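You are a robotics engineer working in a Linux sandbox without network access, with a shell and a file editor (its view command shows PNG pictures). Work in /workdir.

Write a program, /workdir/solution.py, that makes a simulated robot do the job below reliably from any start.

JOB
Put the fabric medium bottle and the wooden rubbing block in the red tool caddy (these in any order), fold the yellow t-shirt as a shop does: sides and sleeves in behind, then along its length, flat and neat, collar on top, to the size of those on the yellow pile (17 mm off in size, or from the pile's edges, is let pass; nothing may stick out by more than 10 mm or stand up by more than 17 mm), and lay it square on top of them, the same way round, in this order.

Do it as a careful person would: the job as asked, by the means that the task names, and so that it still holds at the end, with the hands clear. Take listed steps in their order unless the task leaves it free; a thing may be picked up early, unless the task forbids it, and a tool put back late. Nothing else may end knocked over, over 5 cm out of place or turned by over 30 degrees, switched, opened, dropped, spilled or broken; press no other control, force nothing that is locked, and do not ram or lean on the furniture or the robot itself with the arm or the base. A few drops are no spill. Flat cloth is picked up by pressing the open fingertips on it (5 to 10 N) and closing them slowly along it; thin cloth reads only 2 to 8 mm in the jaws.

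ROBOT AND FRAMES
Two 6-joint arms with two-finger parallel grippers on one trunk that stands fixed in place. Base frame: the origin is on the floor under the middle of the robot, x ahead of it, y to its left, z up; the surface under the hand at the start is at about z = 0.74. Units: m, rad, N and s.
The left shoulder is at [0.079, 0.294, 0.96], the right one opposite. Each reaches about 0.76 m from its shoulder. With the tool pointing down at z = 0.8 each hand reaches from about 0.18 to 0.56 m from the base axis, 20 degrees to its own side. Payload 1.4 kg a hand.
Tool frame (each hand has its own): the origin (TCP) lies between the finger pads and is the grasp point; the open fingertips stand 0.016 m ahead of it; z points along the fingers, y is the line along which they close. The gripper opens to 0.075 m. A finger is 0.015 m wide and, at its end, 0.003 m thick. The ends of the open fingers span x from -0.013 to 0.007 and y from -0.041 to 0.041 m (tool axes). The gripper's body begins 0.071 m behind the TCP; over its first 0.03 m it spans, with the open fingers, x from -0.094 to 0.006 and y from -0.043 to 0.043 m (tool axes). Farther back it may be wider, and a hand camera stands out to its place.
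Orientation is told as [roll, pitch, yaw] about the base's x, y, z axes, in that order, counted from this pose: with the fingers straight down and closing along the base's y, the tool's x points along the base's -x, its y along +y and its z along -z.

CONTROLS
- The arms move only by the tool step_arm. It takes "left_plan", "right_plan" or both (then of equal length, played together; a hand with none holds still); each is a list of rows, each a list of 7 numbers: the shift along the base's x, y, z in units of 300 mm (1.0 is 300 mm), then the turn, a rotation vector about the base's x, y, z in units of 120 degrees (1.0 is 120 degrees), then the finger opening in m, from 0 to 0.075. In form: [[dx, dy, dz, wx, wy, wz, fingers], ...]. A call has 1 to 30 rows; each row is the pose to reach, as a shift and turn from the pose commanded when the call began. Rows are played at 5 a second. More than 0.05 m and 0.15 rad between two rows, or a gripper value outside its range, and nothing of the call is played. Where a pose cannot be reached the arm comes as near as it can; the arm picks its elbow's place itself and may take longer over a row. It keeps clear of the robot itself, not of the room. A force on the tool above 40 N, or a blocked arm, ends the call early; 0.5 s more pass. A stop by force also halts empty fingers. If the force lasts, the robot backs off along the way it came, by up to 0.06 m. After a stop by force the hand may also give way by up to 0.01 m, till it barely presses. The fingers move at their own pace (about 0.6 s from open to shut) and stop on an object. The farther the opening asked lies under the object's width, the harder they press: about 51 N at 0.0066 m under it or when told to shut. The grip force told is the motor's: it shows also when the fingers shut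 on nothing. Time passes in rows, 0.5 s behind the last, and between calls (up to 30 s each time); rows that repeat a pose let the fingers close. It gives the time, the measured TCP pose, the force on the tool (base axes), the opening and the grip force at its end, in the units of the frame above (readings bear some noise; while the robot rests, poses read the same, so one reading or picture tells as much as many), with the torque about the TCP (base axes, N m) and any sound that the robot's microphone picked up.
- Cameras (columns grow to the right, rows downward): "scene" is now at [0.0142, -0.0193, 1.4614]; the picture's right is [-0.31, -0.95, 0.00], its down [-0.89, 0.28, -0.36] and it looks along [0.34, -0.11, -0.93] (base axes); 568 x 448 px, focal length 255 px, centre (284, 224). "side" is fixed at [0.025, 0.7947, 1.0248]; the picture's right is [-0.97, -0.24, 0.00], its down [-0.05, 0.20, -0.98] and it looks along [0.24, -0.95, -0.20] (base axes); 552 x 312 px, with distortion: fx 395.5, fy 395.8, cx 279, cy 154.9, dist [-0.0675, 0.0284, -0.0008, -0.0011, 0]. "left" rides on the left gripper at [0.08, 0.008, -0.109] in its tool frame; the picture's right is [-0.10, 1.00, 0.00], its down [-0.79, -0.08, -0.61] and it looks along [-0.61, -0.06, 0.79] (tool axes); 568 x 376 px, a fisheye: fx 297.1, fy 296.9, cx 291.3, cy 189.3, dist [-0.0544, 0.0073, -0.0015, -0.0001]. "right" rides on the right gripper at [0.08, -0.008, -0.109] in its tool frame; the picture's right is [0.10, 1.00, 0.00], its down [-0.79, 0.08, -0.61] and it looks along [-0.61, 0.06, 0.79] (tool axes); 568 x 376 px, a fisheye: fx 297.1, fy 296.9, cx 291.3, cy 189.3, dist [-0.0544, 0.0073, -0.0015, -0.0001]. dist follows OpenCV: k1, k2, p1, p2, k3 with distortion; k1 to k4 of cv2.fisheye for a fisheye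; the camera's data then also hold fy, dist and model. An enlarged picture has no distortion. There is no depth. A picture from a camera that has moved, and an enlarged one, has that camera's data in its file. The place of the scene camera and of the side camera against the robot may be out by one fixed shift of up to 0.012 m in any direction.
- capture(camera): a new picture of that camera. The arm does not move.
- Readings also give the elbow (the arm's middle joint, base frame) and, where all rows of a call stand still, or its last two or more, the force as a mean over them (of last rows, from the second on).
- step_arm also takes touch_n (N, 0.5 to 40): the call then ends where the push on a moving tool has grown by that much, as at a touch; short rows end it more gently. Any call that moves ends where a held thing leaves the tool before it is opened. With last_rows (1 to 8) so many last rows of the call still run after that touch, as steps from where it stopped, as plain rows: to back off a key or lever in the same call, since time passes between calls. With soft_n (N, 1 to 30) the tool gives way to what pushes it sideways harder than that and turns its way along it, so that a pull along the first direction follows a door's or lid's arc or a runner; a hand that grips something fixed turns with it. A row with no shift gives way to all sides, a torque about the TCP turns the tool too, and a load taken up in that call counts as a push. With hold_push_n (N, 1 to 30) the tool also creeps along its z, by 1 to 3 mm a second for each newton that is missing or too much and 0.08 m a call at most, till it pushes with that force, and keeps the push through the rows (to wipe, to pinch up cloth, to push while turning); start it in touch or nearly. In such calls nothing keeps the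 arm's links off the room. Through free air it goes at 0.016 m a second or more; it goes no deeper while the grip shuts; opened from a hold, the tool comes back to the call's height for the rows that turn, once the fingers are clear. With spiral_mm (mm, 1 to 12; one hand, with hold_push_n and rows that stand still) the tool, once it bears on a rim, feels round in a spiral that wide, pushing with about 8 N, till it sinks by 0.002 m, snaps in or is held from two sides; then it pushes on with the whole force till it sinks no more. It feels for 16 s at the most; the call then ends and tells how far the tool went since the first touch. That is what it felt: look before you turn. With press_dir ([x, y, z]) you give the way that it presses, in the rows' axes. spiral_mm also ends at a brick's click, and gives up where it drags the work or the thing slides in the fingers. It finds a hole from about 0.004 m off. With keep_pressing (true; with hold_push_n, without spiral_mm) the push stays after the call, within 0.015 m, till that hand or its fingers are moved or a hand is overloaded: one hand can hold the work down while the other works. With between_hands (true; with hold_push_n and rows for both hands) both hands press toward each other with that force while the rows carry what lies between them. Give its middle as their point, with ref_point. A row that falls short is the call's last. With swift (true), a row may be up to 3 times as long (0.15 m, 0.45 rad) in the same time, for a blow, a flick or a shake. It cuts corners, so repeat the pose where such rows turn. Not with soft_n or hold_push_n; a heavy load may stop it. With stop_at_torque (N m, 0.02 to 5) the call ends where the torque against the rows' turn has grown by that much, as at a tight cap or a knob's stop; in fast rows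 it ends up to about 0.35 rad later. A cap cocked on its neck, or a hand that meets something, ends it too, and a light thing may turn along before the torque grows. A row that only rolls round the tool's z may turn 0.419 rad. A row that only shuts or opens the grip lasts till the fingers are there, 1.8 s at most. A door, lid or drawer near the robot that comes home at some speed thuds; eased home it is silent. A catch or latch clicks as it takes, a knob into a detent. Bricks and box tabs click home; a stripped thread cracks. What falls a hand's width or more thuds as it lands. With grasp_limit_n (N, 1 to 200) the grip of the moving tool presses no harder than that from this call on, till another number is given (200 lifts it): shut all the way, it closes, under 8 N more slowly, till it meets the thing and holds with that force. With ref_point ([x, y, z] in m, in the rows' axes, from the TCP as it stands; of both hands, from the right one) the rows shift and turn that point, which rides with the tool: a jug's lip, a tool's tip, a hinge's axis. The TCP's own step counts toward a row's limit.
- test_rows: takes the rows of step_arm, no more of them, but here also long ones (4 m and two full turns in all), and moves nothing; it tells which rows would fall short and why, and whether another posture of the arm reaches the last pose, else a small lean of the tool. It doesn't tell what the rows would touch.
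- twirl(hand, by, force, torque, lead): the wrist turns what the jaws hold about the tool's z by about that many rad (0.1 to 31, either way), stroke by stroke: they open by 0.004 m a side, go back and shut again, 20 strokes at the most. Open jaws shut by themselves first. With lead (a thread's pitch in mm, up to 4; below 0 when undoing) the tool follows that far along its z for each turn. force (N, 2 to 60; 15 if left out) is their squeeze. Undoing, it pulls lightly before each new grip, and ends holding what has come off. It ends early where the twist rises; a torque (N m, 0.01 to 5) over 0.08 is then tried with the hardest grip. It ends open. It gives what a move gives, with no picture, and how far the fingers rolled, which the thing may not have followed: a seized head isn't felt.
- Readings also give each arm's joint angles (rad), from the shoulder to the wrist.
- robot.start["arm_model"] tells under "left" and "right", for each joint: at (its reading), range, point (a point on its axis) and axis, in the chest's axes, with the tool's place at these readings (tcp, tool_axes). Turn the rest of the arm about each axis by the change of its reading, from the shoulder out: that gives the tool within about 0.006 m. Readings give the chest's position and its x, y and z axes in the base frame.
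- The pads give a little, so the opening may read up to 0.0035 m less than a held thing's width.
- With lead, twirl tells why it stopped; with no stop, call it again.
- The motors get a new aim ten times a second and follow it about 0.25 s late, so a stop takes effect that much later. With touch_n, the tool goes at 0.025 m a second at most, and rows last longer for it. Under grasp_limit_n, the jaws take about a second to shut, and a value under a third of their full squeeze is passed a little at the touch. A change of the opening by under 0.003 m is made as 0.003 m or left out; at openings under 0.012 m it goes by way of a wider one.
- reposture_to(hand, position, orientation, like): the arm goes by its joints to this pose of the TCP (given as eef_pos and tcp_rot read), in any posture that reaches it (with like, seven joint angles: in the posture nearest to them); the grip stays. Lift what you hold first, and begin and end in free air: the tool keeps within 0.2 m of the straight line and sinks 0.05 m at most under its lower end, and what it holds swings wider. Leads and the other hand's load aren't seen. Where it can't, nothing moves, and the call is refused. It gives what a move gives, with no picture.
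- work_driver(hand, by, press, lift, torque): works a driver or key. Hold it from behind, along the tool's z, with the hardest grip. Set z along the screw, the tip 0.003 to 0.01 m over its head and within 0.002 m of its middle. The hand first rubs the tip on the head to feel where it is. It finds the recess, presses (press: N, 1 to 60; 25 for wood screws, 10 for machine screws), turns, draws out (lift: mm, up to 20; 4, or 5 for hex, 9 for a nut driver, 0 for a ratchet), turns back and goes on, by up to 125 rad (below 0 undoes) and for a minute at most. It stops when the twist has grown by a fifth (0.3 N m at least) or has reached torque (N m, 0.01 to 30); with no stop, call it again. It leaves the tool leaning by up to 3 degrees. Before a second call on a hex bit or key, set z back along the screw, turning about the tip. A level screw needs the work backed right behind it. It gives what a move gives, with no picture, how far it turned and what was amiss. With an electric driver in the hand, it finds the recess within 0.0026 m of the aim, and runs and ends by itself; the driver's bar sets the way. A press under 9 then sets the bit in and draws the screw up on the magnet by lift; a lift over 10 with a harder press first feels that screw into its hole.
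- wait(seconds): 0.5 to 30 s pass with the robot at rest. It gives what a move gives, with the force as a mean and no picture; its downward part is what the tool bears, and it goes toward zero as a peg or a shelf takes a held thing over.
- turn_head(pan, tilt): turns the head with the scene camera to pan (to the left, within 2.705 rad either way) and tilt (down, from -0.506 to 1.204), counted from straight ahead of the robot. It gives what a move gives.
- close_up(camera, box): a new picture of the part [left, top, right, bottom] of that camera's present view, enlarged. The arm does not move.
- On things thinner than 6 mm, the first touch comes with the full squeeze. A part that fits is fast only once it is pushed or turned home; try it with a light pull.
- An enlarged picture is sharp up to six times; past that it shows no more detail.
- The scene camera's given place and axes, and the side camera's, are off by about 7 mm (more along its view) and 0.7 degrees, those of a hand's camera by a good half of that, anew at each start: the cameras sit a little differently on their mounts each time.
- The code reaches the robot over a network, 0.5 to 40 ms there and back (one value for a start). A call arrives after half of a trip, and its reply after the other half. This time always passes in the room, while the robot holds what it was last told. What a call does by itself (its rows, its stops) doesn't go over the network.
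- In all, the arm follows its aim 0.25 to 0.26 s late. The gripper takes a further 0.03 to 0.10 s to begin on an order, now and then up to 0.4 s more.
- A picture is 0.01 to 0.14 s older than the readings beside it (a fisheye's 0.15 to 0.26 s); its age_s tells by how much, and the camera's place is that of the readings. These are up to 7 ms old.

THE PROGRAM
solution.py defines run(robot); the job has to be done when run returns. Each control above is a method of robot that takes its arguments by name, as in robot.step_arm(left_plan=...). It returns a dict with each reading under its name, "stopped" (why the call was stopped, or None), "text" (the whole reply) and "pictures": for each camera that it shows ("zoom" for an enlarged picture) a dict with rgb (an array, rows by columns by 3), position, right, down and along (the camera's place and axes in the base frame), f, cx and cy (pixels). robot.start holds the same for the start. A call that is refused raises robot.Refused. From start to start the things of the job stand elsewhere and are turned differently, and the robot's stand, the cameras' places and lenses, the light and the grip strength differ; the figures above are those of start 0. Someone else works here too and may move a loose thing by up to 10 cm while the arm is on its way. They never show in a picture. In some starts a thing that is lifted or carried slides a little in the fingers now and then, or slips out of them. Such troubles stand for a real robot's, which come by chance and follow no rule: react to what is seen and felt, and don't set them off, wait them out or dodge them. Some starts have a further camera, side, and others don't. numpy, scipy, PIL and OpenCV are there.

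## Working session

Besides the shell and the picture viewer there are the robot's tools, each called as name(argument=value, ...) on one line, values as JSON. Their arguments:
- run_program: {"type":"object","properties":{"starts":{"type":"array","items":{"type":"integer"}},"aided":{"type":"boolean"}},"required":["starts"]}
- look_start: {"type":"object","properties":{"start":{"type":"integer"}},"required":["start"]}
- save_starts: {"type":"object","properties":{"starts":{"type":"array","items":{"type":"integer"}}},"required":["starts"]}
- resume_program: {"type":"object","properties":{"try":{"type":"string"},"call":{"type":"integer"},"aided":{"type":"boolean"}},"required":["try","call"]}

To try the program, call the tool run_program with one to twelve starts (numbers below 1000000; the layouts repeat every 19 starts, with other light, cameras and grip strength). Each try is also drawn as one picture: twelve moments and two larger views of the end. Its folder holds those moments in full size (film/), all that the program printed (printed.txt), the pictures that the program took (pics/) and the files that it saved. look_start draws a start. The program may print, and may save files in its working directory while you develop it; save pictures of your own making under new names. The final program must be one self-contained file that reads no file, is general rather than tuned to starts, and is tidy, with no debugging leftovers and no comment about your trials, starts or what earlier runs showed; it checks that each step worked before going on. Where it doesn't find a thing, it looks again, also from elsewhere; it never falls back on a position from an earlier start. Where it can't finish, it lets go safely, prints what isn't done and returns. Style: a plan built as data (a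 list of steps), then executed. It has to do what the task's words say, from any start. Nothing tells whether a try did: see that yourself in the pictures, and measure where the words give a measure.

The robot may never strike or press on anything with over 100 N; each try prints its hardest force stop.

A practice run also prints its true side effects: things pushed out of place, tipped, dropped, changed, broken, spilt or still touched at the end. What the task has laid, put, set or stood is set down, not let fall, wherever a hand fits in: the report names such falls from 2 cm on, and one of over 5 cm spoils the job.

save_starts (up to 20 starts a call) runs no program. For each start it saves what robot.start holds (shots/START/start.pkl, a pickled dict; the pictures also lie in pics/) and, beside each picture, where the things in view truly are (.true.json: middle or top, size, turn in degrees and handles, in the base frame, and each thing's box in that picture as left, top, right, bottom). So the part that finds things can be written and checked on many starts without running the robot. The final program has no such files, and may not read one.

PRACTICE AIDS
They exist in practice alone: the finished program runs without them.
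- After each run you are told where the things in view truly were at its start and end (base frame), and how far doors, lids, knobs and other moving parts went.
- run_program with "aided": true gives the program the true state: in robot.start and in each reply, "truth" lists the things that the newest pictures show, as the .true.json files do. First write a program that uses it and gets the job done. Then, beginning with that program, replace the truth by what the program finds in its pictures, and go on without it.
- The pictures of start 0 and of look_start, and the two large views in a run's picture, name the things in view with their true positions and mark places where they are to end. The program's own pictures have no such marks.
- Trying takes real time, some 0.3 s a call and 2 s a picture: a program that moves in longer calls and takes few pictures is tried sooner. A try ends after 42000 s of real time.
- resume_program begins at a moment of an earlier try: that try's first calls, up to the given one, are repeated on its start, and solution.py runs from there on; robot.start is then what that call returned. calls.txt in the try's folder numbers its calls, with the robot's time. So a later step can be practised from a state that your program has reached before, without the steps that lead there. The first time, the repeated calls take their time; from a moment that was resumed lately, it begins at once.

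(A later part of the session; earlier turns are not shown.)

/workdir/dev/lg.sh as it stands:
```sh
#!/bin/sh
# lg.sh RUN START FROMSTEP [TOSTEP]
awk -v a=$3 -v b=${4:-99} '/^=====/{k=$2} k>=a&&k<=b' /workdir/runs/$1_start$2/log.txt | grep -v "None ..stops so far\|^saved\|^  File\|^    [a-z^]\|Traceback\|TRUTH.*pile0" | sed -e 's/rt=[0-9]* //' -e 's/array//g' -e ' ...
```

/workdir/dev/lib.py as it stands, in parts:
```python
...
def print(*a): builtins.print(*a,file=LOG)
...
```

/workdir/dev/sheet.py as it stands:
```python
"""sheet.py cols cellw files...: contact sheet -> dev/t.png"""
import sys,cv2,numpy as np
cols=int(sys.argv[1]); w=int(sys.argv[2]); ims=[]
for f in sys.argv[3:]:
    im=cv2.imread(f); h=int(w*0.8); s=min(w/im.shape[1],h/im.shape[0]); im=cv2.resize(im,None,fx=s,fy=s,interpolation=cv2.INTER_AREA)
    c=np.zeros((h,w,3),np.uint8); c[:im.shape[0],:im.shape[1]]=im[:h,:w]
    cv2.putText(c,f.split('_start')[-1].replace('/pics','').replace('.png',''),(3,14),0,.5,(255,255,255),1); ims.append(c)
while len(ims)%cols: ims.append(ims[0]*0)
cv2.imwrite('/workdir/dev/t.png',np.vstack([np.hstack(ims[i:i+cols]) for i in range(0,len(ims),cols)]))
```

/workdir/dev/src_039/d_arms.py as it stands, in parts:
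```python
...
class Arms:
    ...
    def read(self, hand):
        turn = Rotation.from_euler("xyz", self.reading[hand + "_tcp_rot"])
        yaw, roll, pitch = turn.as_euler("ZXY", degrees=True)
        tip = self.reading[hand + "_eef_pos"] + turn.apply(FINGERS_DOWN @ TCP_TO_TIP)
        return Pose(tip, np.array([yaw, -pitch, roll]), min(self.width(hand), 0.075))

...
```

```bash
cd /workdir; for s in 1 10 13 18 2 4; do echo "== $s"; awk '/===== 7/,0' runs/027_start$s/log.txt | grep "TRUTH\|=====\|FAILED\|Trouble\|  !" | cut -c1-330 | sed "s/'corners'.*'neck'/neck/" | cut -c1-190; done; python3 dev/sheet.py 3 640 runs/027_start{1,10,13,18,2,4}/film/*11*.png 2>&1 | tail -1; ls runs/027_start1/film
```

```text
== 1
===== 7 fold the shirt along its length and lay it on the pile
TRUTH pinched yellow t-shirt {'centre': [0.48, -0.095, 0.747], neck: [0.66
TRUTH pinched pile {'centre': [0.373, -0.315, 0.771], 'yaw': -93.0, 'tilt': 0}
TRUTH pinched pile0 {'centre': [0.383, -0.316, 0.75], 'yaw': -96.0, 'tilt': 0}
TRUTH lifted yellow t-shirt {'centre': [0.446, -0.089, 0.913], neck: [0.475
TRUTH lifted pile {'centre': [0.373, -0.315, 0.771], 'yaw': -93.0, 'tilt': 0}
TRUTH lifted pile0 {'centre': [0.383, -0.316, 0.75], 'yaw': -96.0, 'tilt': 0}
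TRUTH over yellow t-shirt {'centre': [0.488, -0.33, 0.879], neck: [0.509, -
TRUTH over pile {'centre': [0.373, -0.315, 0.771], 'yaw': -93.0, 'tilt': 0}
TRUTH over pile0 {'centre': [0.383, -0.316, 0.75], 'yaw': -96.0, 'tilt': 0}
TRUTH laid yellow t-shirt {'centre': [0.348, -0.303, 0.792], neck: [0.481,
TRUTH laid pile {'centre': [0.373, -0.315, 0.771], 'yaw': -93.0, 'tilt': 0}
TRUTH laid pile0 {'centre': [0.383, -0.316, 0.75], 'yaw': -96.0, 'tilt': 0}
TRUTH (last seen) yellow t-shirt {'centre': [0.348, -0.302, 0.791], neck
TRUTH (last seen) pile {'centre': [0.373, -0.315, 0.771], 'yaw': -93.0, 'tilt': 0}
TRUTH (last seen) pile0 {'centre': [0.383, -0.316, 0.75], 'yaw': -96.0, 'tilt': 0}
TRUTH after7 yellow t-shirt {'centre': [0.348, -0.302, 0.791], neck: [0.
TRUTH after7 pile {'centre': [0.373, -0.315, 0.771], 'yaw': -93.0, 'tilt': 0}
TRUTH after7 pile0 {'centre': [0.383, -0.316, 0.75], 'yaw': -96.0, 'tilt': 0}
===== 8 slide the pile back to its place
TRUTH (last seen) yellow t-shirt {'centre': [0.398, -0.539, 0.79], neck: 
TRUTH (last seen) pile {'centre': [0.416, -0.514, 0.771], 'yaw': -94.0, 'tilt': 0}
TRUTH (last seen) pile0 {'centre': [0.426, -0.515, 0.75], 'yaw': -97.0, 'tilt': 0}
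TRUTH after8 yellow t-shirt {'centre': [0.398, -0.539, 0.79], neck: [0.52
TRUTH after8 pile {'centre': [0.416, -0.514, 0.771], 'yaw': -94.0, 'tilt': 0}
TRUTH after8 pile0 {'centre': [0.426, -0.515, 0.75], 'yaw': -97.0, 'tilt': 0}
== 10
===== 7 fold the shirt along its length and lay it on the pile
TRUTH pinched yellow t-shirt {'centre': [0.478, -0.088, 0.747], neck: [0.6
TRUTH pinched pile {'centre': [0.365, -0.3, 0.771], 'yaw': -93.0, 'tilt': 0}
TRUTH pinched pile0 {'centre': [0.374, -0.301, 0.75], 'yaw': -95.0, 'tilt': 0}
TRUTH lifted yellow t-shirt {'centre': [0.444, -0.084, 0.914], neck: [0.47
TRUTH lifted pile {'centre': [0.365, -0.3, 0.771], 'yaw': -93.0, 'tilt': 0}
TRUTH lifted pile0 {'centre': [0.374, -0.301, 0.75], 'yaw': -95.0, 'tilt': 0}
TRUTH over yellow t-shirt {'centre': [0.481, -0.305, 0.881], neck: [0.516, 
TRUTH over pile {'centre': [0.365, -0.3, 0.771], 'yaw': -93.0, 'tilt': 0}
TRUTH over pile0 {'centre': [0.374, -0.301, 0.75], 'yaw': -95.0, 'tilt': 0}
TRUTH laid yellow t-shirt {'centre': [0.344, -0.287, 0.795], neck: [0.474, -0.
TRUTH laid pile {'centre': [0.364, -0.3, 0.771], 'yaw': -93.0, 'tilt': 0}
TRUTH laid pile0 {'centre': [0.374, -0.301, 0.75], 'yaw': -95.0, 'tilt': 0}
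TRUTH (last seen) yellow t-shirt {'centre': [0.345, -0.287, 0.794], neck: [0
TRUTH (last seen) pile {'centre': [0.364, -0.3, 0.771], 'yaw': -93.0, 'tilt': 0}
TRUTH (last seen) pile0 {'centre': [0.374, -0.301, 0.75], 'yaw': -95.0, 'tilt': 0}
TRUTH after7 yellow t-shirt {'centre': [0.345, -0.287, 0.794], neck: [0.474,
TRUTH after7 pile {'centre': [0.364, -0.3, 0.771], 'yaw': -93.0, 'tilt': 0}
TRUTH after7 pile0 {'centre': [0.374, -0.301, 0.75], 'yaw': -95.0, 'tilt': 0}
===== 8 slide the pile back to its place
TRUTH (last seen) yellow t-shirt {'centre': [0.405, -0.664, 0.771], neck:
TRUTH (last seen) pile {'centre': [0.387, -0.548, 0.771], 'yaw': -78.0, 'tilt': 0}
TRUTH (last seen) pile0 {'centre': [0.383, -0.501, 0.75], 'yaw': -84.0, 'tilt': 0}
TRUTH after8 yellow t-shirt {'centre': [0.405, -0.664, 0.771], neck: [0.5
TRUTH after8 pile {'centre': [0.387, -0.548, 0.771], 'yaw': -78.0, 'tilt': 0}
TRUTH after8 pile0 {'centre': [0.383, -0.501, 0.75], 'yaw': -84.0, 'tilt': 0}
== 13
===== 7 fold the shirt along its length and lay it on the pile
TRUTH pinched yellow t-shirt {'centre': [0.488, -0.087, 0.747], neck: [0.67
TRUTH pinched pile {'centre': [0.392, -0.299, 0.771], 'yaw': -94.0, 'tilt': 0}
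TRUTH pinched pile0 {'centre': [0.403, -0.3, 0.75], 'yaw': -96.0, 'tilt': 0}
TRUTH lifted yellow t-shirt {'centre': [0.457, -0.089, 0.913], neck: [0.479,
TRUTH lifted pile {'centre': [0.392, -0.299, 0.771], 'yaw': -94.0, 'tilt': 0}
TRUTH lifted pile0 {'centre': [0.403, -0.3, 0.75], 'yaw': -96.0, 'tilt': 0}
TRUTH over yellow t-shirt {'centre': [0.504, -0.312, 0.883], neck: [0.531, -
TRUTH over pile {'centre': [0.392, -0.299, 0.771], 'yaw': -94.0, 'tilt': 0}
TRUTH over pile0 {'centre': [0.403, -0.3, 0.75], 'yaw': -96.0, 'tilt': 0}
TRUTH laid yellow t-shirt {'centre': [0.364, -0.281, 0.795], neck: [0.49, 
TRUTH laid pile {'centre': [0.392, -0.299, 0.771], 'yaw': -94.0, 'tilt': 0}
TRUTH laid pile0 {'centre': [0.403, -0.3, 0.75], 'yaw': -96.0, 'tilt': 0}
TRUTH (last seen) yellow t-shirt {'centre': [0.364, -0.281, 0.794], neck
TRUTH (last seen) pile {'centre': [0.392, -0.299, 0.771], 'yaw': -94.0, 'tilt': 0}
TRUTH (last seen) pile0 {'centre': [0.403, -0.3, 0.75], 'yaw': -96.0, 'tilt': 0}
TRUTH after7 yellow t-shirt {'centre': [0.364, -0.281, 0.794], neck: [0.
TRUTH after7 pile {'centre': [0.392, -0.299, 0.771], 'yaw': -94.0, 'tilt': 0}
TRUTH after7 pile0 {'centre': [0.403, -0.3, 0.75], 'yaw': -96.0, 'tilt': 0}
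===== 8 slide the pile back to its place
TRUTH (last seen) yellow t-shirt {'centre': [0.465, -0.508, 0.793], neck: 
TRUTH (last seen) pile {'centre': [0.474, -0.483, 0.771], 'yaw': -86.0, 'tilt': 0}
TRUTH (last seen) pile0 {'centre': [0.486, -0.476, 0.75], 'yaw': -88.0, 'tilt': 0}
TRUTH after8 yellow t-shirt {'centre': [0.465, -0.508, 0.793], neck: [0.59
TRUTH after8 pile {'centre': [0.474, -0.483, 0.771], 'yaw': -86.0, 'tilt': 0}
TRUTH after8 pile0 {'centre': [0.486, -0.476, 0.75], 'yaw': -88.0, 'tilt': 0}
== 18
===== 7 fold the shirt along its length and lay it on the pile
TRUTH pinched yellow t-shirt {'centre': [0.472, -0.097, 0.747], neck: [0.6
TRUTH pinched pile {'centre': [0.365, -0.321, 0.771], 'yaw': -94.0, 'tilt': 0}
TRUTH pinched pile0 {'centre': [0.375, -0.322, 0.75], 'yaw': -96.0, 'tilt': 0}
TRUTH lifted yellow t-shirt {'centre': [0.433, -0.1, 0.915], neck: [0.448, -
TRUTH lifted pile {'centre': [0.365, -0.321, 0.771], 'yaw': -94.0, 'tilt': 0}
TRUTH lifted pile0 {'centre': [0.375, -0.322, 0.75], 'yaw': -96.0, 'tilt': 0}
TRUTH over yellow t-shirt {'centre': [0.474, -0.341, 0.884], neck: [0.46, -0.
TRUTH over pile {'centre': [0.365, -0.321, 0.771], 'yaw': -94.0, 'tilt': 0}
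TRUTH over pile0 {'centre': [0.375, -0.322, 0.75], 'yaw': -96.0, 'tilt': 0}
TRUTH laid yellow t-shirt {'centre': [0.339, -0.32, 0.792], neck: [0.473, 
TRUTH laid pile {'centre': [0.365, -0.321, 0.771], 'yaw': -94.0, 'tilt': 0}
TRUTH laid pile0 {'centre': [0.375, -0.322, 0.75], 'yaw': -96.0, 'tilt': 0}
TRUTH (last seen) yellow t-shirt {'centre': [0.339, -0.32, 0.792], neck:
TRUTH (last seen) pile {'centre': [0.365, -0.321, 0.771], 'yaw': -94.0, 'tilt': 0}
TRUTH (last seen) pile0 {'centre': [0.375, -0.322, 0.75], 'yaw': -96.0, 'tilt': 0}
TRUTH after7 yellow t-shirt {'centre': [0.339, -0.32, 0.792], neck: [0.4
TRUTH after7 pile {'centre': [0.365, -0.321, 0.771], 'yaw': -94.0, 'tilt': 0}
TRUTH after7 pile0 {'centre': [0.375, -0.322, 0.75], 'yaw': -96.0, 'tilt': 0}
===== 8 slide the pile back to its place
FAILED Traceback (most recent call last):
    raise Trouble("the pile is not back in its place")
main.Trouble: the pile is not back in its place
TRUTH  yellow t-shirt {'centre': [0.409, -0.513, 0.772], neck: [0.516, 
TRUTH  pile {'centre': [0.389, -0.402, 0.771], 'yaw': -87.0, 'tilt': 0}
TRUTH  pile0 {'centre': [0.399, -0.394, 0.75], 'yaw': -89.0, 'tilt': 0}
== 2
===== 7 fold the shirt along its length and lay it on the pile
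TRUTH pinched yellow t-shirt {'centre': [0.479, -0.088, 0.748], neck: [0.664, 
TRUTH pinched pile {'centre': [0.367, -0.295, 0.771], 'yaw': -95.0, 'tilt': 0}
TRUTH pinched pile0 {'centre': [0.378, -0.297, 0.75], 'yaw': -98.0, 'tilt': 0}
TRUTH lifted yellow t-shirt {'centre': [0.441, -0.093, 0.905], neck: [0.455, 
TRUTH lifted pile {'centre': [0.367, -0.295, 0.771], 'yaw': -95.0, 'tilt': 0}
TRUTH lifted pile0 {'centre': [0.378, -0.297, 0.75], 'yaw': -98.0, 'tilt': 0}
TRUTH over yellow t-shirt {'centre': [0.486, -0.315, 0.876], neck: [0.468
TRUTH over pile {'centre': [0.367, -0.295, 0.771], 'yaw': -95.0, 'tilt': 0}
TRUTH over pile0 {'centre': [0.378, -0.297, 0.75], 'yaw': -98.0, 'tilt': 0}
TRUTH laid yellow t-shirt {'centre': [0.353, -0.295, 0.79], neck: [0.479, -0
TRUTH laid pile {'centre': [0.367, -0.294, 0.771], 'yaw': -95.0, 'tilt': 0}
TRUTH laid pile0 {'centre': [0.378, -0.297, 0.75], 'yaw': -98.0, 'tilt': 0}
TRUTH (last seen) yellow t-shirt {'centre': [0.353, -0.295, 0.79], neck: [0.
TRUTH (last seen) pile {'centre': [0.367, -0.294, 0.771], 'yaw': -95.0, 'tilt': 0}
TRUTH (last seen) pile0 {'centre': [0.378, -0.297, 0.75], 'yaw': -98.0, 'tilt': 0}
TRUTH after7 yellow t-shirt {'centre': [0.353, -0.295, 0.79], neck: [0.479, 
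TRUTH after7 pile {'centre': [0.367, -0.294, 0.771], 'yaw': -95.0, 'tilt': 0}
TRUTH after7 pile0 {'centre': [0.378, -0.297, 0.75], 'yaw': -98.0, 'tilt': 0}
===== 8 slide the pile back to its place
    ! None ["right hand out of reach, approached as far as the arm can: row 4 (row 4: the arm can't take that pose from this posture; short by 0.012 m and 0.0 rad)"]
FAILED Traceback (most recent call last):
    raise Trouble("the pile is not in view")
main.Trouble: the pile is not in view
TRUTH  yellow t-shirt {'centre': [0.376, -0.404, 0.775], neck: [0.477, -0.4
TRUTH  pile {'centre': [0.367, -0.319, 0.771], 'yaw': -94.0, 'tilt': 0}
TRUTH  pile0 {'centre': [0.379, -0.311, 0.75], 'yaw': -97.0, 'tilt': 0}
== 4
===== 7 fold the shirt along its length and lay it on the pile
TRUTH pinched yellow t-shirt {'centre': [0.505, -0.084, 0.748], neck: [0.
TRUTH pinched pile {'centre': [0.384, -0.286, 0.771], 'yaw': -95.0, 'tilt': 0}
TRUTH pinched pile0 {'centre': [0.394, -0.288, 0.75], 'yaw': -97.0, 'tilt': 0}
TRUTH lifted yellow t-shirt {'centre': [0.466, -0.089, 0.909], neck: [0.495,
TRUTH lifted pile {'centre': [0.384, -0.286, 0.771], 'yaw': -95.0, 'tilt': 0}
TRUTH lifted pile0 {'centre': [0.394, -0.288, 0.75], 'yaw': -97.0, 'tilt': 0}
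TRUTH over yellow t-shirt {'centre': [0.498, -0.306, 0.879], neck: [0.53
TRUTH over pile {'centre': [0.384, -0.286, 0.771], 'yaw': -95.0, 'tilt': 0}
TRUTH over pile0 {'centre': [0.394, -0.288, 0.75], 'yaw': -97.0, 'tilt': 0}
TRUTH laid yellow t-shirt {'centre': [0.36, -0.28, 0.794], neck: [0.486, -
TRUTH laid pile {'centre': [0.384, -0.286, 0.771], 'yaw': -95.0, 'tilt': 0}
TRUTH laid pile0 {'centre': [0.394, -0.288, 0.75], 'yaw': -97.0, 'tilt': 0}
TRUTH (last seen) yellow t-shirt {'centre': [0.359, -0.28, 0.794], neck: [
TRUTH (last seen) pile {'centre': [0.384, -0.286, 0.771], 'yaw': -95.0, 'tilt': 0}
TRUTH (last seen) pile0 {'centre': [0.394, -0.288, 0.75], 'yaw': -97.0, 'tilt': 0}
TRUTH after7 yellow t-shirt {'centre': [0.359, -0.28, 0.794], neck: [0.486
TRUTH after7 pile {'centre': [0.384, -0.286, 0.771], 'yaw': -95.0, 'tilt': 0}
TRUTH after7 pile0 {'centre': [0.394, -0.288, 0.75], 'yaw': -97.0, 'tilt': 0}
===== 8 slide the pile back to its place
TRUTH (last seen) yellow t-shirt {'centre': [0.416, -0.46, 0.788], neck:
TRUTH (last seen) pile {'centre': [0.425, -0.419, 0.771], 'yaw': -91.0, 'tilt': 0}
TRUTH (last seen) pile0 {'centre': [0.435, -0.417, 0.75], 'yaw': -94.0, 'tilt': 0}
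TRUTH after8 yellow t-shirt {'centre': [0.416, -0.46, 0.788], neck: [0.5
TRUTH after8 pile {'centre': [0.425, -0.419, 0.771], 'yaw': -91.0, 'tilt': 0}
TRUTH after8 pile0 {'centre': [0.435, -0.417, 0.75], 'yaw': -94.0, 'tilt': 0}
00_0s.png
01_11s.png
02_22s.png
03_41s.png
04_60s.png
05_79s.png
06_97s.png
07_116s.png
08_136s.png
09_163s.png
10_198s.png
11_230s.png
```

```bash
cd /workdir/dev; cat tr.py; cat shots.py; cat > an97.py <<'EOF'
import sys,re,glob,numpy as np
np.set_printoptions(precision=0,suppress=True,linewidth=220)
def parse(l):
    m=re.search(r'(L|R) p=\[(.*?)\] e=\[(.*?)\] lean=\[(.*?)\] F=\[(.*?)\] w=(\S+)',l)
    f=lambda s:np.array([float(x) for x in s.replace(',',' ').split()])
    return dict(h=m[1],p=f(m[2]),e=f(m[3]),lean=f(m[4]),F=f(m[5]),w=float(m[6]))
def shape(l):
    t=eval(l[l.index('{'):]); c=np.array(t['corners'])[:,:2]; c=c[np.argsort(c[:,0])]
    near=c[:2][np.argsort(c[:2,1])]; far=c[2:][np.argsort(c[2:,1])]
    hd=lambda v:np.degrees(np.arctan2(v[1],v[0]))
    ax=hd(far.mean(0)-near.mean(0))
    return ax,hd(near[1]-near[0])-90,t
for d in sorted(glob.glob('/workdir/runs/03[5-9]_*')+glob.glob('/workdir/runs/04*')):
    t=open(d+'/log.txt').read()
    if '===== 7' not in t: continue
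    L=t.split('===== 6')[1].split('===== 7')[0].split('\n')
    g=[parse(l) for l in L if 'grip<pinch' in l]; gl=[x for x in g if x['h']=='L'][-1]; gr=[x for x in g if x['h']=='R'][-1]
    w=[l for l in L if l.startswith('width')][0]; sa=float(re.search(r'angle=np.float64\((.*?)\)',w)[1])
    held=[l for l in L if l.startswith('held')][0]
    hl=[[float(x) for x in s.replace(',',' ').split()] for s in re.findall(r'\[(.*?)\]',held)]
    c=[parse(l) for l in L if 'move<carry_cloth' in l]; cl=[x for x in c if x['h']=='L'][-1]; cr=[x for x in c if x['h']=='R'][-1]
    s0=[l for l in t.split('\n') if l.startswith('TRUTH strip yellow')]; s1=[l for l in L if l.startswith('TRUTH folded yellow')]
    if not s1: continue
    a0=shape(s0[0])[0]; a1,f1,T=shape(s1[0])
    print(f"{d[14:]:13s} strip seen {sa:5.1f} true {a0:5.1f} | Lskew {gl['lean'][0]+90-sa:4.0f} p{gl['lean'][1]:3.0f} r{gl['lean'][2]:3.0f} w{gl['w']*1e3:4.1f} Fz{gl['F'][2]:5.1f} | Rskew {gr['lean'][0]-90-sa:4.0f} r{gr['lean'][2]:3.0f} w{gr['w']*1e3:4.1f} Fz{gr['F'][2]:5.1f} | du {1e3*(hl[0][0]-hl[1][0]):4.1f} end yaw {cl['lean'][0]:.0f} {cr['lean'][0]:.0f} dx {1e3*(cl['p'][0]-cr['p'][0]):3.0f} | top {a1-a0:5.1f} foldline {f1-a0:5.1f} SKEW {f1-a1:5.1f}")
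EOF
python3 an97.py
```

```text
"""tr.py RUN starts: the true shirt at each hook, in its own frame"""
import sys,ast,numpy as np
np.set_printoptions(precision=0,suppress=True,linewidth=200)
for s in sys.argv[2].split(','):
    L=[l for l in open(f'/workdir/runs/{sys.argv[1]}_start{s}/log.txt') if l.startswith('TRUTH')]
    for i,l in enumerate(L):
        tag=l.split()[1]
        if 'yellow t-shirt' in l and tag in('strip','folded','pushed','laid','done','tidied'):
            t=ast.literal_eval(l[l.index('{'):]); c=np.array(t['corners']); c=c[np.argsort(c[:,0])]; c=np.vstack([c[:2][np.argsort(c[:2,1])],c[2:][np.argsort(c[2:,1])]])
            a=c[2:,:2].mean(0)-c[:2,:2].mean(0); a/=np.linalg.norm(a); R=np.array([a,[-a[1],a[0]]]); o=c[:,:2].mean(0)
            f=lambda x:(np.array(x)[...,:2]-o)@R.T*1000
            base=.782 if tag in('laid','done','tidied') else .74
            print(f'{s:>3} {tag:7} top {(t["top_z"]-base)*1000:3.0f} mid {(t["centre"][2]-base)*1000:3.0f} ang {np.degrees(np.arctan2(a[1],a[0])):4.0f} corners',*f(c),'neck',f(t['neck']),'hem',*f(t['own_corners'][:2]),'slv',*f(t['own_corners'][2:]))
    print()
"""helper: (run dir, picture file, caller, job state before, next truth) for logged pictures"""
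import sys,glob,re,os,json,pickle,ast
sys.path[:0]=['/workdir/dev','/workdir']
import numpy as np, main as M
from PIL import Image
M.print=lambda *a:None
def load(p):
    d=json.load(open(p[:-4]+'.json')); d['rgb']=np.array(Image.open(p).convert('RGB')); return d
def shots(d,caller):
    pics=sorted(f for f in glob.glob(d+'/pics/*.png') if not f.split('/')[-1].startswith('000'))
    L=open(d+'/log.txt').read().split('\n'); ev=[i for i,l in enumerate(L) if re.search(r" (capture|close_up) \{'camera': '(\w+)'",l)]
    pics=pics[len(pics)-len(ev):]
    for p,i in zip(pics,ev):
        if re.search(caller,L[i]):
            step=max(int(l.split()[1]) for l in L[:i] if l.startswith('====='))
            yield p,step,L,i
def truth(L,i,name='yellow t-shirt',back=False):
    for l in (L[:i][::-1] if back else L[i:]):
        if l.startswith('TRUTH') and f' {name} '+'{' in l: return ast.literal_eval(l[l.index('{'):])
def job(d,k):
    j=M.Job.__new__(M.Job); j.__dict__.update(pickle.load(open(f'{d}/state{k}.pkl','rb'))); return j
035_start10   strip seen  -5.8 true  -5.7 | Lskew   -2 p 40 r  3 w 4.8 Fz  8.4 | Rskew   -6 r -3 w 3.9 Fz  8.1 | du  0.0 end yaw -99 79 dx -11 | top  10.8 foldline  10.7 SKEW  -0.1
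035_start12   strip seen  -6.1 true  -7.1 | Lskew   -2 p 40 r  2 w 7.1 Fz  7.5 | Rskew   -6 r -2 w 3.9 Fz  9.1 | du  1.7 end yaw -99 79 dx  -2 | top   4.8 foldline  12.2 SKEW   7.4
035_start18   strip seen  -2.7 true  -2.9 | Lskew   -5 p 40 r  3 w 7.2 Fz  7.1 | Rskew   -9 r -4 w 7.2 Fz  8.9 | du  0.7 end yaw -99 79 dx -15 | top   6.6 foldline  10.1 SKEW   3.5
035_start2    strip seen  -6.2 true  -6.1 | Lskew   10 p 33 r -1 w 5.5 Fz  8.3 | Rskew   -6 r -3 w 4.8 Fz  7.8 | du  0.4 end yaw -99 79 dx  -5 | top   4.2 foldline   7.1 SKEW   2.9
035_start4    strip seen  -6.2 true  -5.9 | Lskew    9 p 46 r  3 w 7.0 Fz  8.8 | Rskew   -6 r  1 w 4.6 Fz  8.1 | du -0.9 end yaw -99 79 dx -17 | top  -1.3 foldline  12.9 SKEW  14.1
036_start10   strip seen  -5.0 true  -5.2 | Lskew   -3 p 40 r  4 w 5.1 Fz  8.2 | Rskew   -7 r -3 w 3.6 Fz  8.7 | du -1.0 end yaw -99 79 dx  13 | top   4.8 foldline   6.9 SKEW   2.1
036_start28   strip seen  -5.5 true  -5.1 | Lskew    8 p 46 r -2 w 7.0 Fz  7.4 | Rskew   -7 r  3 w 6.1 Fz  8.5 | du -1.4 end yaw -99 79 dx  17 | top  -1.8 foldline  -2.3 SKEW  -0.5
036_start4    strip seen  -5.2 true  -5.1 | Lskew    2 p 44 r  2 w 6.5 Fz  7.6 | Rskew   -7 r  3 w 3.6 Fz  8.0 | du  2.7 end yaw -99 78 dx  15 | top  -3.5 foldline   4.8 SKEW   8.3
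036_start40   strip seen  -7.6 true  -7.1 | Lskew   -0 p 33 r -1 w 5.8 Fz  6.9 | Rskew   -4 r -2 w 6.4 Fz  7.7 | du -1.9 end yaw -99 79 dx  15 | top   0.4 foldline   4.9 SKEW   4.5
036_start7    strip seen  -5.1 true  -4.3 | Lskew   -3 p 42 r  5 w 6.1 Fz  8.5 | Rskew   -7 r  2 w 4.4 Fz  8.2 | du  0.6 end yaw -99 79 dx  14 | top  -2.1 foldline   1.9 SKEW   4.0
037_start12   strip seen  -5.7 true  -4.8 | Lskew   -3 p 40 r  2 w 7.1 Fz  8.0 | Rskew   -6 r -2 w 6.6 Fz  7.5 | du  2.4 end yaw -99 79 dx  12 | top   3.0 foldline  -0.2 SKEW  -3.1
037_start14   strip seen  -4.6 true  -3.9 | Lskew   -4 p 34 r -4 w 4.7 Fz  9.3 | Rskew   -7 r  1 w 6.5 Fz  7.8 | du  5.5 end yaw -99 79 dx  17 | top   3.7 foldline   7.1 SKEW   3.4
037_start17   strip seen  -3.7 true  -4.0 | Lskew   -4 p 40 r -3 w 5.6 Fz  8.0 | Rskew   -8 r -2 w 6.8 Fz  9.5 | du -0.3 end yaw -99 79 dx  14 | top   1.0 foldline   1.9 SKEW   0.9
037_start4    strip seen  -6.3 true  -6.0 | Lskew    4 p 46 r  4 w 8.4 Fz  8.7 | Rskew   -6 r  2 w 4.4 Fz  8.0 | du  2.3 end yaw -99 79 dx  16 | top  -1.6 foldline   1.5 SKEW   3.1
037_start40   strip seen  -6.6 true  -5.0 | Lskew   -1 p 34 r -1 w 4.6 Fz  8.6 | Rskew   -5 r -3 w 6.2 Fz  8.6 | du -0.5 end yaw -99 79 dx  20 | top  -6.5 foldline   0.1 SKEW   6.6
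037_start9    strip seen  -4.2 true  -4.4 | Lskew    1 p 44 r  0 w 7.2 Fz  8.9 | Rskew   -8 r  3 w 4.8 Fz  7.8 | du -0.3 end yaw -99 79 dx  13 | top  -2.7 foldline  -2.4 SKEW   0.3
038_start12   strip seen  -4.4 true  -3.3 | Lskew   -5 p 40 r  2 w 7.8 Fz  8.1 | Rskew   -8 r -1 w 6.5 Fz  8.3 | du -0.7 end yaw -99 79 dx  13 | top  -1.9 foldline   4.2 SKEW   6.1
038_start14   strip seen  -5.9 true  -4.7 | Lskew    4 p 34 r -3 w 4.7 Fz  8.3 | Rskew   -6 r  1 w 6.5 Fz  8.1 | du -1.9 end yaw -99 79 dx  14 | top   1.3 foldline  -1.0 SKEW  -2.2
038_start17   strip seen  -5.8 true  -6.4 | Lskew   -3 p 40 r -4 w 7.2 Fz  7.5 | Rskew   -6 r -1 w 5.4 Fz  7.8 | du -1.2 end yaw -98 79 dx  22 | top  -0.0 foldline   1.9 SKEW   2.0
038_start4    strip seen  -4.3 true  -4.7 | Lskew    1 p 44 r  2 w 7.0 Fz  9.2 | Rskew   -8 r  3 w 3.4 Fz  8.1 | du  2.8 end yaw -99 79 dx  16 | top  -5.4 foldline   3.8 SKEW   9.1
038_start40   strip seen  -7.7 true  -7.9 | Lskew   12 p 34 r -2 w 3.6 Fz  8.5 | Rskew   -4 r -4 w 7.6 Fz  9.5 | du -1.2 end yaw -99 79 dx  17 | top   0.3 foldline   3.8 SKEW   3.4
038_start9    strip seen  -5.1 true  -4.2 | Lskew    2 p 42 r -1 w 8.0 Fz  8.5 | Rskew   -7 r  2 w 7.2 Fz  8.7 | du  0.2 end yaw -99 79 dx  15 | top  -0.8 foldline   3.3 SKEW   4.1
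039_start47   strip seen  -7.9 true  -7.5 | Lskew    9 p 46 r -1 w 6.3 Fz  8.7 | Rskew   -0 r  3 w 6.9 Fz  7.8 | du  0.3 end yaw -97 79 dx  18 | top  -3.7 foldline   3.9 SKEW   7.6
039_start52   strip seen  -6.1 true  -4.6 | Lskew    7 p 34 r -2 w 6.9 Fz  8.4 | Rskew   -2 r  1 w 3.0 Fz  8.4 | du  1.4 end yaw -99 79 dx  14 | top  -1.4 foldline   1.6 SKEW   3.0
039_start55   strip seen  -6.0 true  -6.2 | Lskew    6 p 45 r -2 w 6.6 Fz  8.8 | Rskew   -3 r  0 w 7.0 Fz  7.9 | du  0.9 end yaw -99 79 dx  21 | top  -2.3 foldline  -0.5 SKEW   1.8
039_start57   strip seen  -5.1 true  -5.6 | Lskew    5 p 45 r -1 w 4.8 Fz  8.4 | Rskew   -4 r -3 w 6.1 Fz  8.5 | du  4.6 end yaw -99 79 dx  14 | top  -0.8 foldline   6.8 SKEW   7.6
039_start59   strip seen  -6.6 true  -6.8 | Lskew    8 p 33 r -1 w 4.7 Fz  7.0 | Rskew   -2 r -3 w 7.1 Fz  7.5 | du  1.4 end yaw -98 79 dx  17 | top  -0.9 foldline   4.3 SKEW   5.2
039_start61   strip seen  -4.8 true  -4.3 | Lskew    6 p 46 r  3 w 6.7 Fz  8.3 | Rskew   -3 r  2 w 6.7 Fz  8.5 | du -0.3 end yaw -97 79 dx  15 | top -10.3 foldline  -4.0 SKEW   6.3
```

```bash
cd /workdir; for s in 55 61 52; do echo "== $s"; W=190 dev/lg.sh 039 $s 7 7 | grep "press_along<slide\|measure_packet\|touch_down" | cut -c1-150 | sed 's/press_along<slide//; s/touch_down<press_along/T/' | head -24; done
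```

```text
== 55
 > measure_packet (Frame(origin=([ 0.4625, -0.1623]), angle=-8.907738699706364), np.float64(0.2274))
#144 t=176.2 T n=3 L p=[ 0.3192 -0.0882 0.7597] e=[1 1 6] lean=[-82 44 -2] F=[0.1, -0.4, 4.1] w=0.0207 g=0.1
#144 t=176.2 T n=3 R p=[ 0.299 -0.1866 0.7607] e=[-4 1 6] lean=[82 36 -1] F=[0.0, -1.7, 4.1] w=0.0195 g=0.0
#145 t=177.3 T n=3 L p=[ 0.3207 -0.0932 0.756 ] e=[ 2 -4 6] lean=[-82 45 -1] F=[-3.2, 4.5, 5.9] w=0.0207 g=0.0
#145 t=177.3 T n=3 R p=[ 0.2997 -0.1871 0.7566] e=[-4 1 6] lean=[82 36 -1] F=[-1.2, -1.3, 8.1] w=0.0195 g=0.0
#146 t=178.5 T n=3 L p=[ 0.3214 -0.0944 0.7556] e=[ 3 -5 6] lean=[-82 45 -1] F=[-2.7, 3.0, 9.0] w=0.0207 g=0.0
#146 t=178.5 T n=3 R p=[ 0.2997 -0.1871 0.7565] e=[-4 1 6] lean=[82 36 -1] F=[-2.8, -0.6, 8.1] w=0.0195 g=0.1
#147 t=179.6  n=3 L p=[ 0.3632 -0.0873 0.7561] e=[ 3 -10 6] lean=[-82 45 -2] F=[-4.0, 3.1, 5.7] w=0.0207 g=0.0
#147 t=179.6  n=3 R p=[ 0.3461 -0.1784 0.7576] e=[-1 2 6] lean=[82 37 -2] F=[-4.1, -1.1, 5.1] w=0.0195 g=0.0
#148 t=180.8  n=3 L p=[ 0.4018 -0.0791 0.7551] e=[ 2 -15 6] lean=[-82 42 1] F=[-5.4, 2.5, 6.6] w=0.0207 g=0.1
#148 t=180.8  n=3 R p=[ 0.3866 -0.1698 0.7568] e=[-2 4 6] lean=[82 37 -2] F=[-4.5, -1.2, 8.5] w=0.0195 g=0.0
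#149 t=182.2  n=3 L p=[ 0.4496 -0.0646 0.754 ] e=[ 8 -16 6] lean=[-82 38 -1] F=[-6.0, 2.5, 6.9] w=0.0207 g=0.0
#149 t=182.2  n=3 R p=[ 0.4324 -0.1615 0.7576] e=[-1 4 6] lean=[82 37 -2] F=[-5.6, -1.8, 7.4] w=0.0195 g=0.1
#150 t=183.3  n=3 L p=[ 0.4819 -0.0536 0.7539] e=[ 5 -15 6] lean=[-82 40 -1] F=[-7.5, 1.6, 8.7] w=0.0207 g=0.1
#150 t=183.3  n=3 R p=[ 0.4754 -0.1516 0.7578] e=[0 5 6] lean=[82 37 -2] F=[-7.4, -1.4, 8.1] w=0.0195 g=0.1
#151 t=184.5  n=3 L p=[ 0.5206 -0.0407 0.7545] e=[ 1 -10 6] lean=[-83 47 -2] F=[-8.5, 2.0, 8.4] w=0.0203 g=0.0
#151 t=184.5  n=3 R p=[ 0.5193 -0.1434 0.7579] e=[0 4 6] lean=[82 38 -2] F=[-6.4, -0.8, 6.5] w=0.0195 g=0.0
#152 t=185.6  n=3 L p=[ 0.5701 -0.0341 0.7526] e=[ 6 -8 6] lean=[-82 46 -1] F=[-9.2, 2.7, 5.4] w=0.0207 g=0.0
#152 t=185.6  n=3 R p=[ 0.5645 -0.1335 0.7587] e=[2 5 6] lean=[82 38 -2] F=[-7.4, -2.4, 6.6] w=0.0195 g=0.1
#153 t=186.4  n=1 L p=[ 0.5707 -0.038 0.7546] e=[ 11 -10 6] lean=[-83 47 0] F=[7.5, -2.7, 5.5] w=0.0203 g=0.0
#153 t=186.4  n=1 R p=[ 0.5638 -0.1335 0.7576] e=[3 5 6] lean=[82 38 -2] F=[5.6, -0.7, 7.6] w=0.0195 g=0.0
#154 t=188.0  n=5 L p=[ 0.5702 -0.0388 0.7756] e=[ -1 -1 -13] lean=[-83 45 -2] F=[0.1, -0.5, -3.7] w=0.0207 g=0.2
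#154 t=188.0  n=5 R p=[ 0.5642 -0.1308 0.7871] e=[ 0 3 -4] lean=[82 37 -2] F=[0.7, -0.4, -3.6] w=0.0195 g=0.0
 > measure_packet (Frame(origin=([ 0.7227, -0.1054]), angle=-6.090192459910904), np.float64(0.2305))
== 61
 > measure_packet (Frame(origin=([ 0.5275, -0.1759]), angle=-14.405076647821335), np.float64(0.2382))
#162 t=190.6 T n=3 L p=[ 0.3783 -0.0865 0.7611] e=[-3 0 6] lean=[-82 44 2] F=[0.2, 1.5, 3.8] w=0.0196 g=0.0
#162 t=190.6 T n=3 R p=[ 0.3541 -0.1837 0.7593] e=[-2 0 6] lean=[81 36 2] F=[-0.2, 0.0, 3.0] w=0.0196 g=0.1
#163 t=191.7 T n=3 L p=[ 0.3816 -0.0898 0.7569] e=[ 1 -3 6] lean=[-82 45 3] F=[-0.7, 1.9, 7.9] w=0.0196 g=0.1
#163 t=191.7 T n=3 R p=[ 0.3545 -0.183 0.7539] e=[-2 1 6] lean=[81 36 2] F=[-0.8, -0.7, 6.3] w=0.0196 g=0.0
#164 t=192.9 T n=3 L p=[ 0.3825 -0.0904 0.7565] e=[ 2 -4 6] lean=[-82 45 3] F=[-2.4, 3.2, 9.0] w=0.0196 g=0.1
#164 t=192.9 T n=3 R p=[ 0.355 -0.1818 0.7528] e=[-1 2 6] lean=[82 36 2] F=[-0.7, -0.6, 8.2] w=0.0196 g=0.1
#165 t=194.1  n=3 L p=[ 0.4216 -0.0816 0.7572] e=[ 3 -8 6] lean=[-82 46 3] F=[-5.5, 2.8, 6.0] w=0.0196 g=0.1
#165 t=194.1  n=3 R p=[ 0.3983 -0.1721 0.754 ] e=[0 4 6] lean=[82 37 1] F=[-5.0, -0.4, 4.9] w=0.0196 g=0.0
#166 t=195.2  n=3 L p=[ 0.4578 -0.0688 0.7563] e=[ 4 -10 6] lean=[-82 47 4] F=[-6.3, 2.4, 6.3] w=0.0196 g=0.1
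#166 t=195.2  n=3 R p=[ 0.4399 -0.1625 0.7532] e=[0 5 6] lean=[82 38 1] F=[-6.6, -0.7, 7.9] w=0.0196 g=0.0
#167 t=196.4  n=3 L p=[ 0.4938 -0.0564 0.7559] e=[ 5 -11 6] lean=[-82 47 4] F=[-5.9, 2.3, 6.4] w=0.0196 g=0.0
#167 t=196.4  n=3 R p=[ 0.4827 -0.1536 0.7536] e=[1 6 6] lean=[82 38 1] F=[-7.3, -1.5, 6.0] w=0.0196 g=0.1
#168 t=197.5  n=3 L p=[ 0.5294 -0.0455 0.7555] e=[ 5 -12 6] lean=[-82 47 4] F=[-6.9, 2.3, 7.6] w=0.0193 g=0.0
#168 t=197.5  n=3 R p=[ 0.5249 -0.1436 0.7537] e=[1 5 6] lean=[82 38 1] F=[-7.0, -1.3, 6.9] w=0.0196 g=0.1
#169 t=198.7  n=3 L p=[ 0.5663 -0.0348 0.7553] e=[ 7 -12 6] lean=[-82 47 4] F=[-8.0, 1.7, 7.1] w=0.0196 g=0.1
#169 t=198.7  n=3 R p=[ 0.5667 -0.1325 0.7542] e=[2 6 6] lean=[82 38 1] F=[-9.0, -1.9, 7.7] w=0.0196 g=0.0
#170 t=200.2  n=4 L p=[ 0.5663 -0.0354 0.7778] e=[ 0 -1 -12] lean=[-82 44 3] F=[5.8, -1.4, -3.7] w=0.0196 g=0.0
#170 t=200.2  n=4 R p=[ 0.5671 -0.1309 0.7847] e=[ 0 2 -3] lean=[82 36 1] F=[1.1, -0.5, -3.2] w=0.0196 g=0.1
 > measure_packet (Frame(origin=([ 0.7291, -0.1092]), angle=-7.213298486670162), np.float64(0.2365))
#181 t=214.6 T n=3 L p=[ 0.5712 -0.0395 0.759 ] e=[-3 0 6] lean=[-82 44 4] F=[2.0, -1.3, 2.9] w=0.0196 g=0.1
#181 t=214.6 T n=3 R p=[ 0.5612 -0.1385 0.7604] e=[0 0 6] lean=[81 36 2] F=[-6.5, -0.4, 2.4] w=0.0196 g=0.1
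#182 t=215.8 T n=3 L p=[ 0.5739 -0.0406 0.7558] e=[ 0 -1 6] lean=[-82 45 5] F=[-4.0, 1.4, 7.5] w=0.0196 g=0.0
#182 t=215.8 T n=3 R p=[ 0.5619 -0.1374 0.7551] e=[0 1 6] lean=[82 36 2] F=[0.0, -0.6, 5.5] w=0.0196 g=0.2
== 52
 > measure_packet (Frame(origin=([ 0.4737, -0.1301]), angle=-4.87988788981373), np.float64(0.2241))
#180 t=211.3 T n=3 L p=[ 0.3298 -0.0715 0.7591] e=[ 1 -4 6] lean=[-88 44 -3] F=[-1.3, 1.4, 6.5] w=0.0198 g=0.1
#180 t=211.3 T n=3 R p=[ 0.3186 -0.1642 0.7618] e=[-1 3 6] lean=[82 37 -1] F=[0.2, -1.3, 3.1] w=0.0198 g=0.0
#181 t=212.4 T n=3 L p=[ 0.3306 -0.0737 0.7582] e=[ 2 -6 6] lean=[-88 45 -2] F=[-3.0, 3.2, 7.9] w=0.0198 g=0.0
#181 t=212.4 T n=3 R p=[ 0.3191 -0.1643 0.7571] e=[-1 3 6] lean=[82 37 -1] F=[-2.7, -1.2, 8.2] w=0.0198 g=0.5
#182 t=213.5 T n=3 R p=[ 0.3192 -0.1642 0.7571] e=[-1 3 6] lean=[82 37 -1] F=[-3.7, -0.8, 8.3] w=0.0198 g=0.0
#183 t=214.7  n=3 L p=[ 0.3707 -0.0836 0.7586] e=[ 3 -16 6] lean=[-88 37 -2] F=[-4.7, 2.3, 5.8] w=0.0198 g=0.1
#183 t=214.7  n=3 R p=[ 0.3621 -0.1664 0.7575] e=[1 5 6] lean=[81 37 -1] F=[-4.9, 1.3, 5.3] w=0.0198 g=0.0
#184 t=215.8  n=2 L p=[ 0.4093 -0.0772 0.7574] e=[ 4 -16 6] lean=[-88 35 -2] F=[-6.7, 2.2, 6.8] w=0.0198 g=0.0
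#184 t=215.8  n=2 R p=[ 0.4016 -0.1697 0.7572] e=[2 7 6] lean=[82 38 -1] F=[-5.6, 1.4, 6.8] w=0.0198 g=0.2
#185 t=217.0  n=3 L p=[ 0.4465 -0.0777 0.757 ] e=[ 2 -15 6] lean=[-88 37 -3] F=[-7.2, 3.2, 7.4] w=0.0198 g=0.0
#185 t=217.0  n=3 R p=[ 0.4414 -0.1729 0.7567] e=[1 8 6] lean=[82 38 -1] F=[-6.7, 1.0, 7.6] w=0.0198 g=0.0
#186 t=218.1  n=3 L p=[ 0.4875 -0.0814 0.7573] e=[ 3 -14 6] lean=[-88 37 -2] F=[-7.9, 3.1, 7.5] w=0.0198 g=0.0
#186 t=218.1  n=3 R p=[ 0.4833 -0.1759 0.7567] e=[0 8 6] lean=[82 38 -1] F=[-7.3, 1.4, 6.6] w=0.0198 g=0.7
#187 t=219.7  n=3 L p=[ 0.5271 -0.0847 0.7573] e=[ 4 -15 6] lean=[-88 37 1] F=[5.8, -3.9, 7.6] w=0.0198 g=0.1
#187 t=219.7  n=3 R p=[ 0.5245 -0.1788 0.7571] e=[0 9 6] lean=[82 38 -1] F=[-7.4, 1.3, 7.8] w=0.0198 g=0.2
#188 t=220.8  n=3 L p=[ 0.5592 -0.0882 0.7585] e=[ -1 -16 6] lean=[-88 36 11] F=[-1.6, 0.1, 8.5] w=0.0198 g=0.1
#188 t=220.8  n=3 R p=[ 0.5661 -0.1809 0.7568] e=[1 9 6] lean=[82 38 -1] F=[-8.6, 1.7, 7.7] w=0.0198 g=0.3
#189 t=221.6  n=1 L p=[ 0.57 -0.0882 0.7596] e=[ 4 -18 6] lean=[-88 36 13] F=[-10.2, 4.6, 7.6] w=0.0198 g=0.0
#189 t=221.6  n=1 R p=[ 0.5661 -0.181 0.7569] e=[ 2 10 6] lean=[82 38 -1] F=[-6.8, 1.8, 7.9] w=0.0198 g=0.0
#190 t=223.1  n=5 L p=[ 0.5742 -0.0941 0.7851] e=[ 4 -6 -9] lean=[-88 33 13] F=[8.1, -5.6, -2.3] w=0.0198 g=0.0
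#190 t=223.1  n=5 R p=[ 0.5697 -0.1774 0.7851] e=[ 4 4 -6] lean=[82 37 -2] F=[2.6, -0.1, -3.7] w=0.0198 g=0.1
 > measure_packet (Frame(origin=([ 0.7201, -0.1499]), angle=-6.05171838101411), np.float64(0.2273))
#201 t=237.9 T n=3 L p=[ 0.5763 -0.0847 0.7645] e=[ 3 -1 6] lean=[-88 32 15] F=[0.2, -0.3, 3.9] w=0.0198 g=0.1
```

```bash
cd /workdir; W=190 dev/lg.sh 039 57 2 2 | grep -v "capture\|reposture\|close_up" | cut -c1-200 | head -50; sed -n 1,200p runs/039_start57/printed.txt | head
```

```text
===== 2 put the block in the caddy
 > find_caddy Frame(origin=([0.344 , 0.2438]), angle=0.0)
 > look_for Frame(origin=([0.3065, 0.1048]), angle=15.52410888671875)
#121 t=119.9 move<hover_over n=11 L p=[0.3093 0.1127 0.827 ] e=[0 7 2] lean=[15 1 1] F=[-3.9, 2.4, -0.1] w=0.064 g=0.0
 > register (([ 4.9, 7.4, -0.1, 0.5, -1.5, 0.2]), 332)
 > hover_over Frame(origin=([0.3009, 0.1049]), angle=15.94540786743164)
#124 t=120.9 move<pick_up n=1 L p=[0.3025 0.111 0.8254] e=[-1 5 1] lean=[15 0 1] F=[5.2, -2.2, -0.9] w=0.064 g=0.0
#126 t=121.9 move<pick_up n=2 L p=[0.301 0.1105 0.7946] e=[-3 5 3] lean=[15 0 1] F=[-0.3, 0.5, 2.4] w=0.064 g=0.0
#127 t=122.6 settle<pick_up n=1 L p=[0.3056 0.1055 0.7926] e=[0 3 1] lean=[15 0 0] F=[-4.7, 4.4, 2.0] w=0.064 g=0.1
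#128 t=124.8 lower<pick_up n=6 L p=[0.3049 0.1053 0.752 ] e=[-1 3 3] lean=[15 0 1] F=[-2.9, 2.1, 7.6] w=0.064 g=0.2
#129 t=126.7 grip<pick_up n=1 L p=[0.3063 0.1006 0.751 ] e=[ 1 -2 2] lean=[16 0 0] F=[2.2, -1.3, 7.4] w=0.0416 g=29.9
#131 t=127.8 move<pick_up n=3 L p=[0.306 0.1037 0.826 ] e=[ 2 -2 -4] lean=[16 1 -1] F=[0.5, 0.2, -3.3] w=0.0416 g=30.4
#133 t=128.6 move<set_in_caddy n=1 L p=[0.2939 0.0938 0.8309] e=[ 0 0 -3] lean=[13 0 0] F=[0.4, -0.5, -4.9] w=0.0416 g=30.3
 > register (([-2.1, -5.4, -0.7, -0.6, 0.4, 1. ]), 528)
 > find_caddy Frame(origin=([0.3454, 0.2548]), angle=-1.5074310302734375)
#136 t=131.0 move<set_in_caddy n=8 L p=[0.3776 0.241 0.8339] e=[-1 0 0] lean=[13 -1 1] F=[5.4, -1.5, -1.6] w=0.0422 g=0.1
#137 t=132.7 lower<set_in_caddy n=12 L p=[0.3769 0.2417 0.8329] e=[0 0 0] lean=[12 -1 1] F=[1.4, 0.2, 0.4] w=0.0 g=39.5
 ! stopped in row 1 (left hand): the held thing left the tool; the commanded pose is now the measured one ['stopped in row 1 (left hand): the held thing left the tool; the commanded pose is 
#138 t=133.8 grip<set_down_and_clear n=1 L p=[0.3768 0.2418 0.8329] e=[0 0 0] lean=[12 -1 1] F=[1.2, 0.2, -1.1] w=0.056 g=0.0
#140 t=136.5 move<park n=10 L p=[0.378 0.4218 1.1158] e=[-2 2 -4] lean=[16 58 0] F=[3.0, 0.4, 3.7] w=0.0451 g=0.1
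 > find_caddy Frame(origin=([0.344 , 0.2438]), angle=0.0)
 > look_for Frame(origin=([0.3811, 0.2696]), angle=2.726310968399048)
errors {'left': ([-9.5, 0.7, 9. , -0.1, -0.2, -0.1, 0.2, -1.7, 0.4]), 'right': ([ 9.4, -4.3, -0.9, 0.4, 0.1, 0.3, 2.9, 0.1, -1.9])}
TRUTH (last seen) yellow t-shirt {'centre': [0.424, -0.14, 0.742], 'corners': [[0.193, 0.027, 0.742], [0.193, -0.306, 0.742], [0.539, -0.392, 0.743], [0.539, 0.112, 0.743]], 'top_z': 0.748, 
TRUTH (last seen) pile {'centre': [0.338, -0.506, 0.771], 'yaw': -80.0, 'tilt': 0}
```

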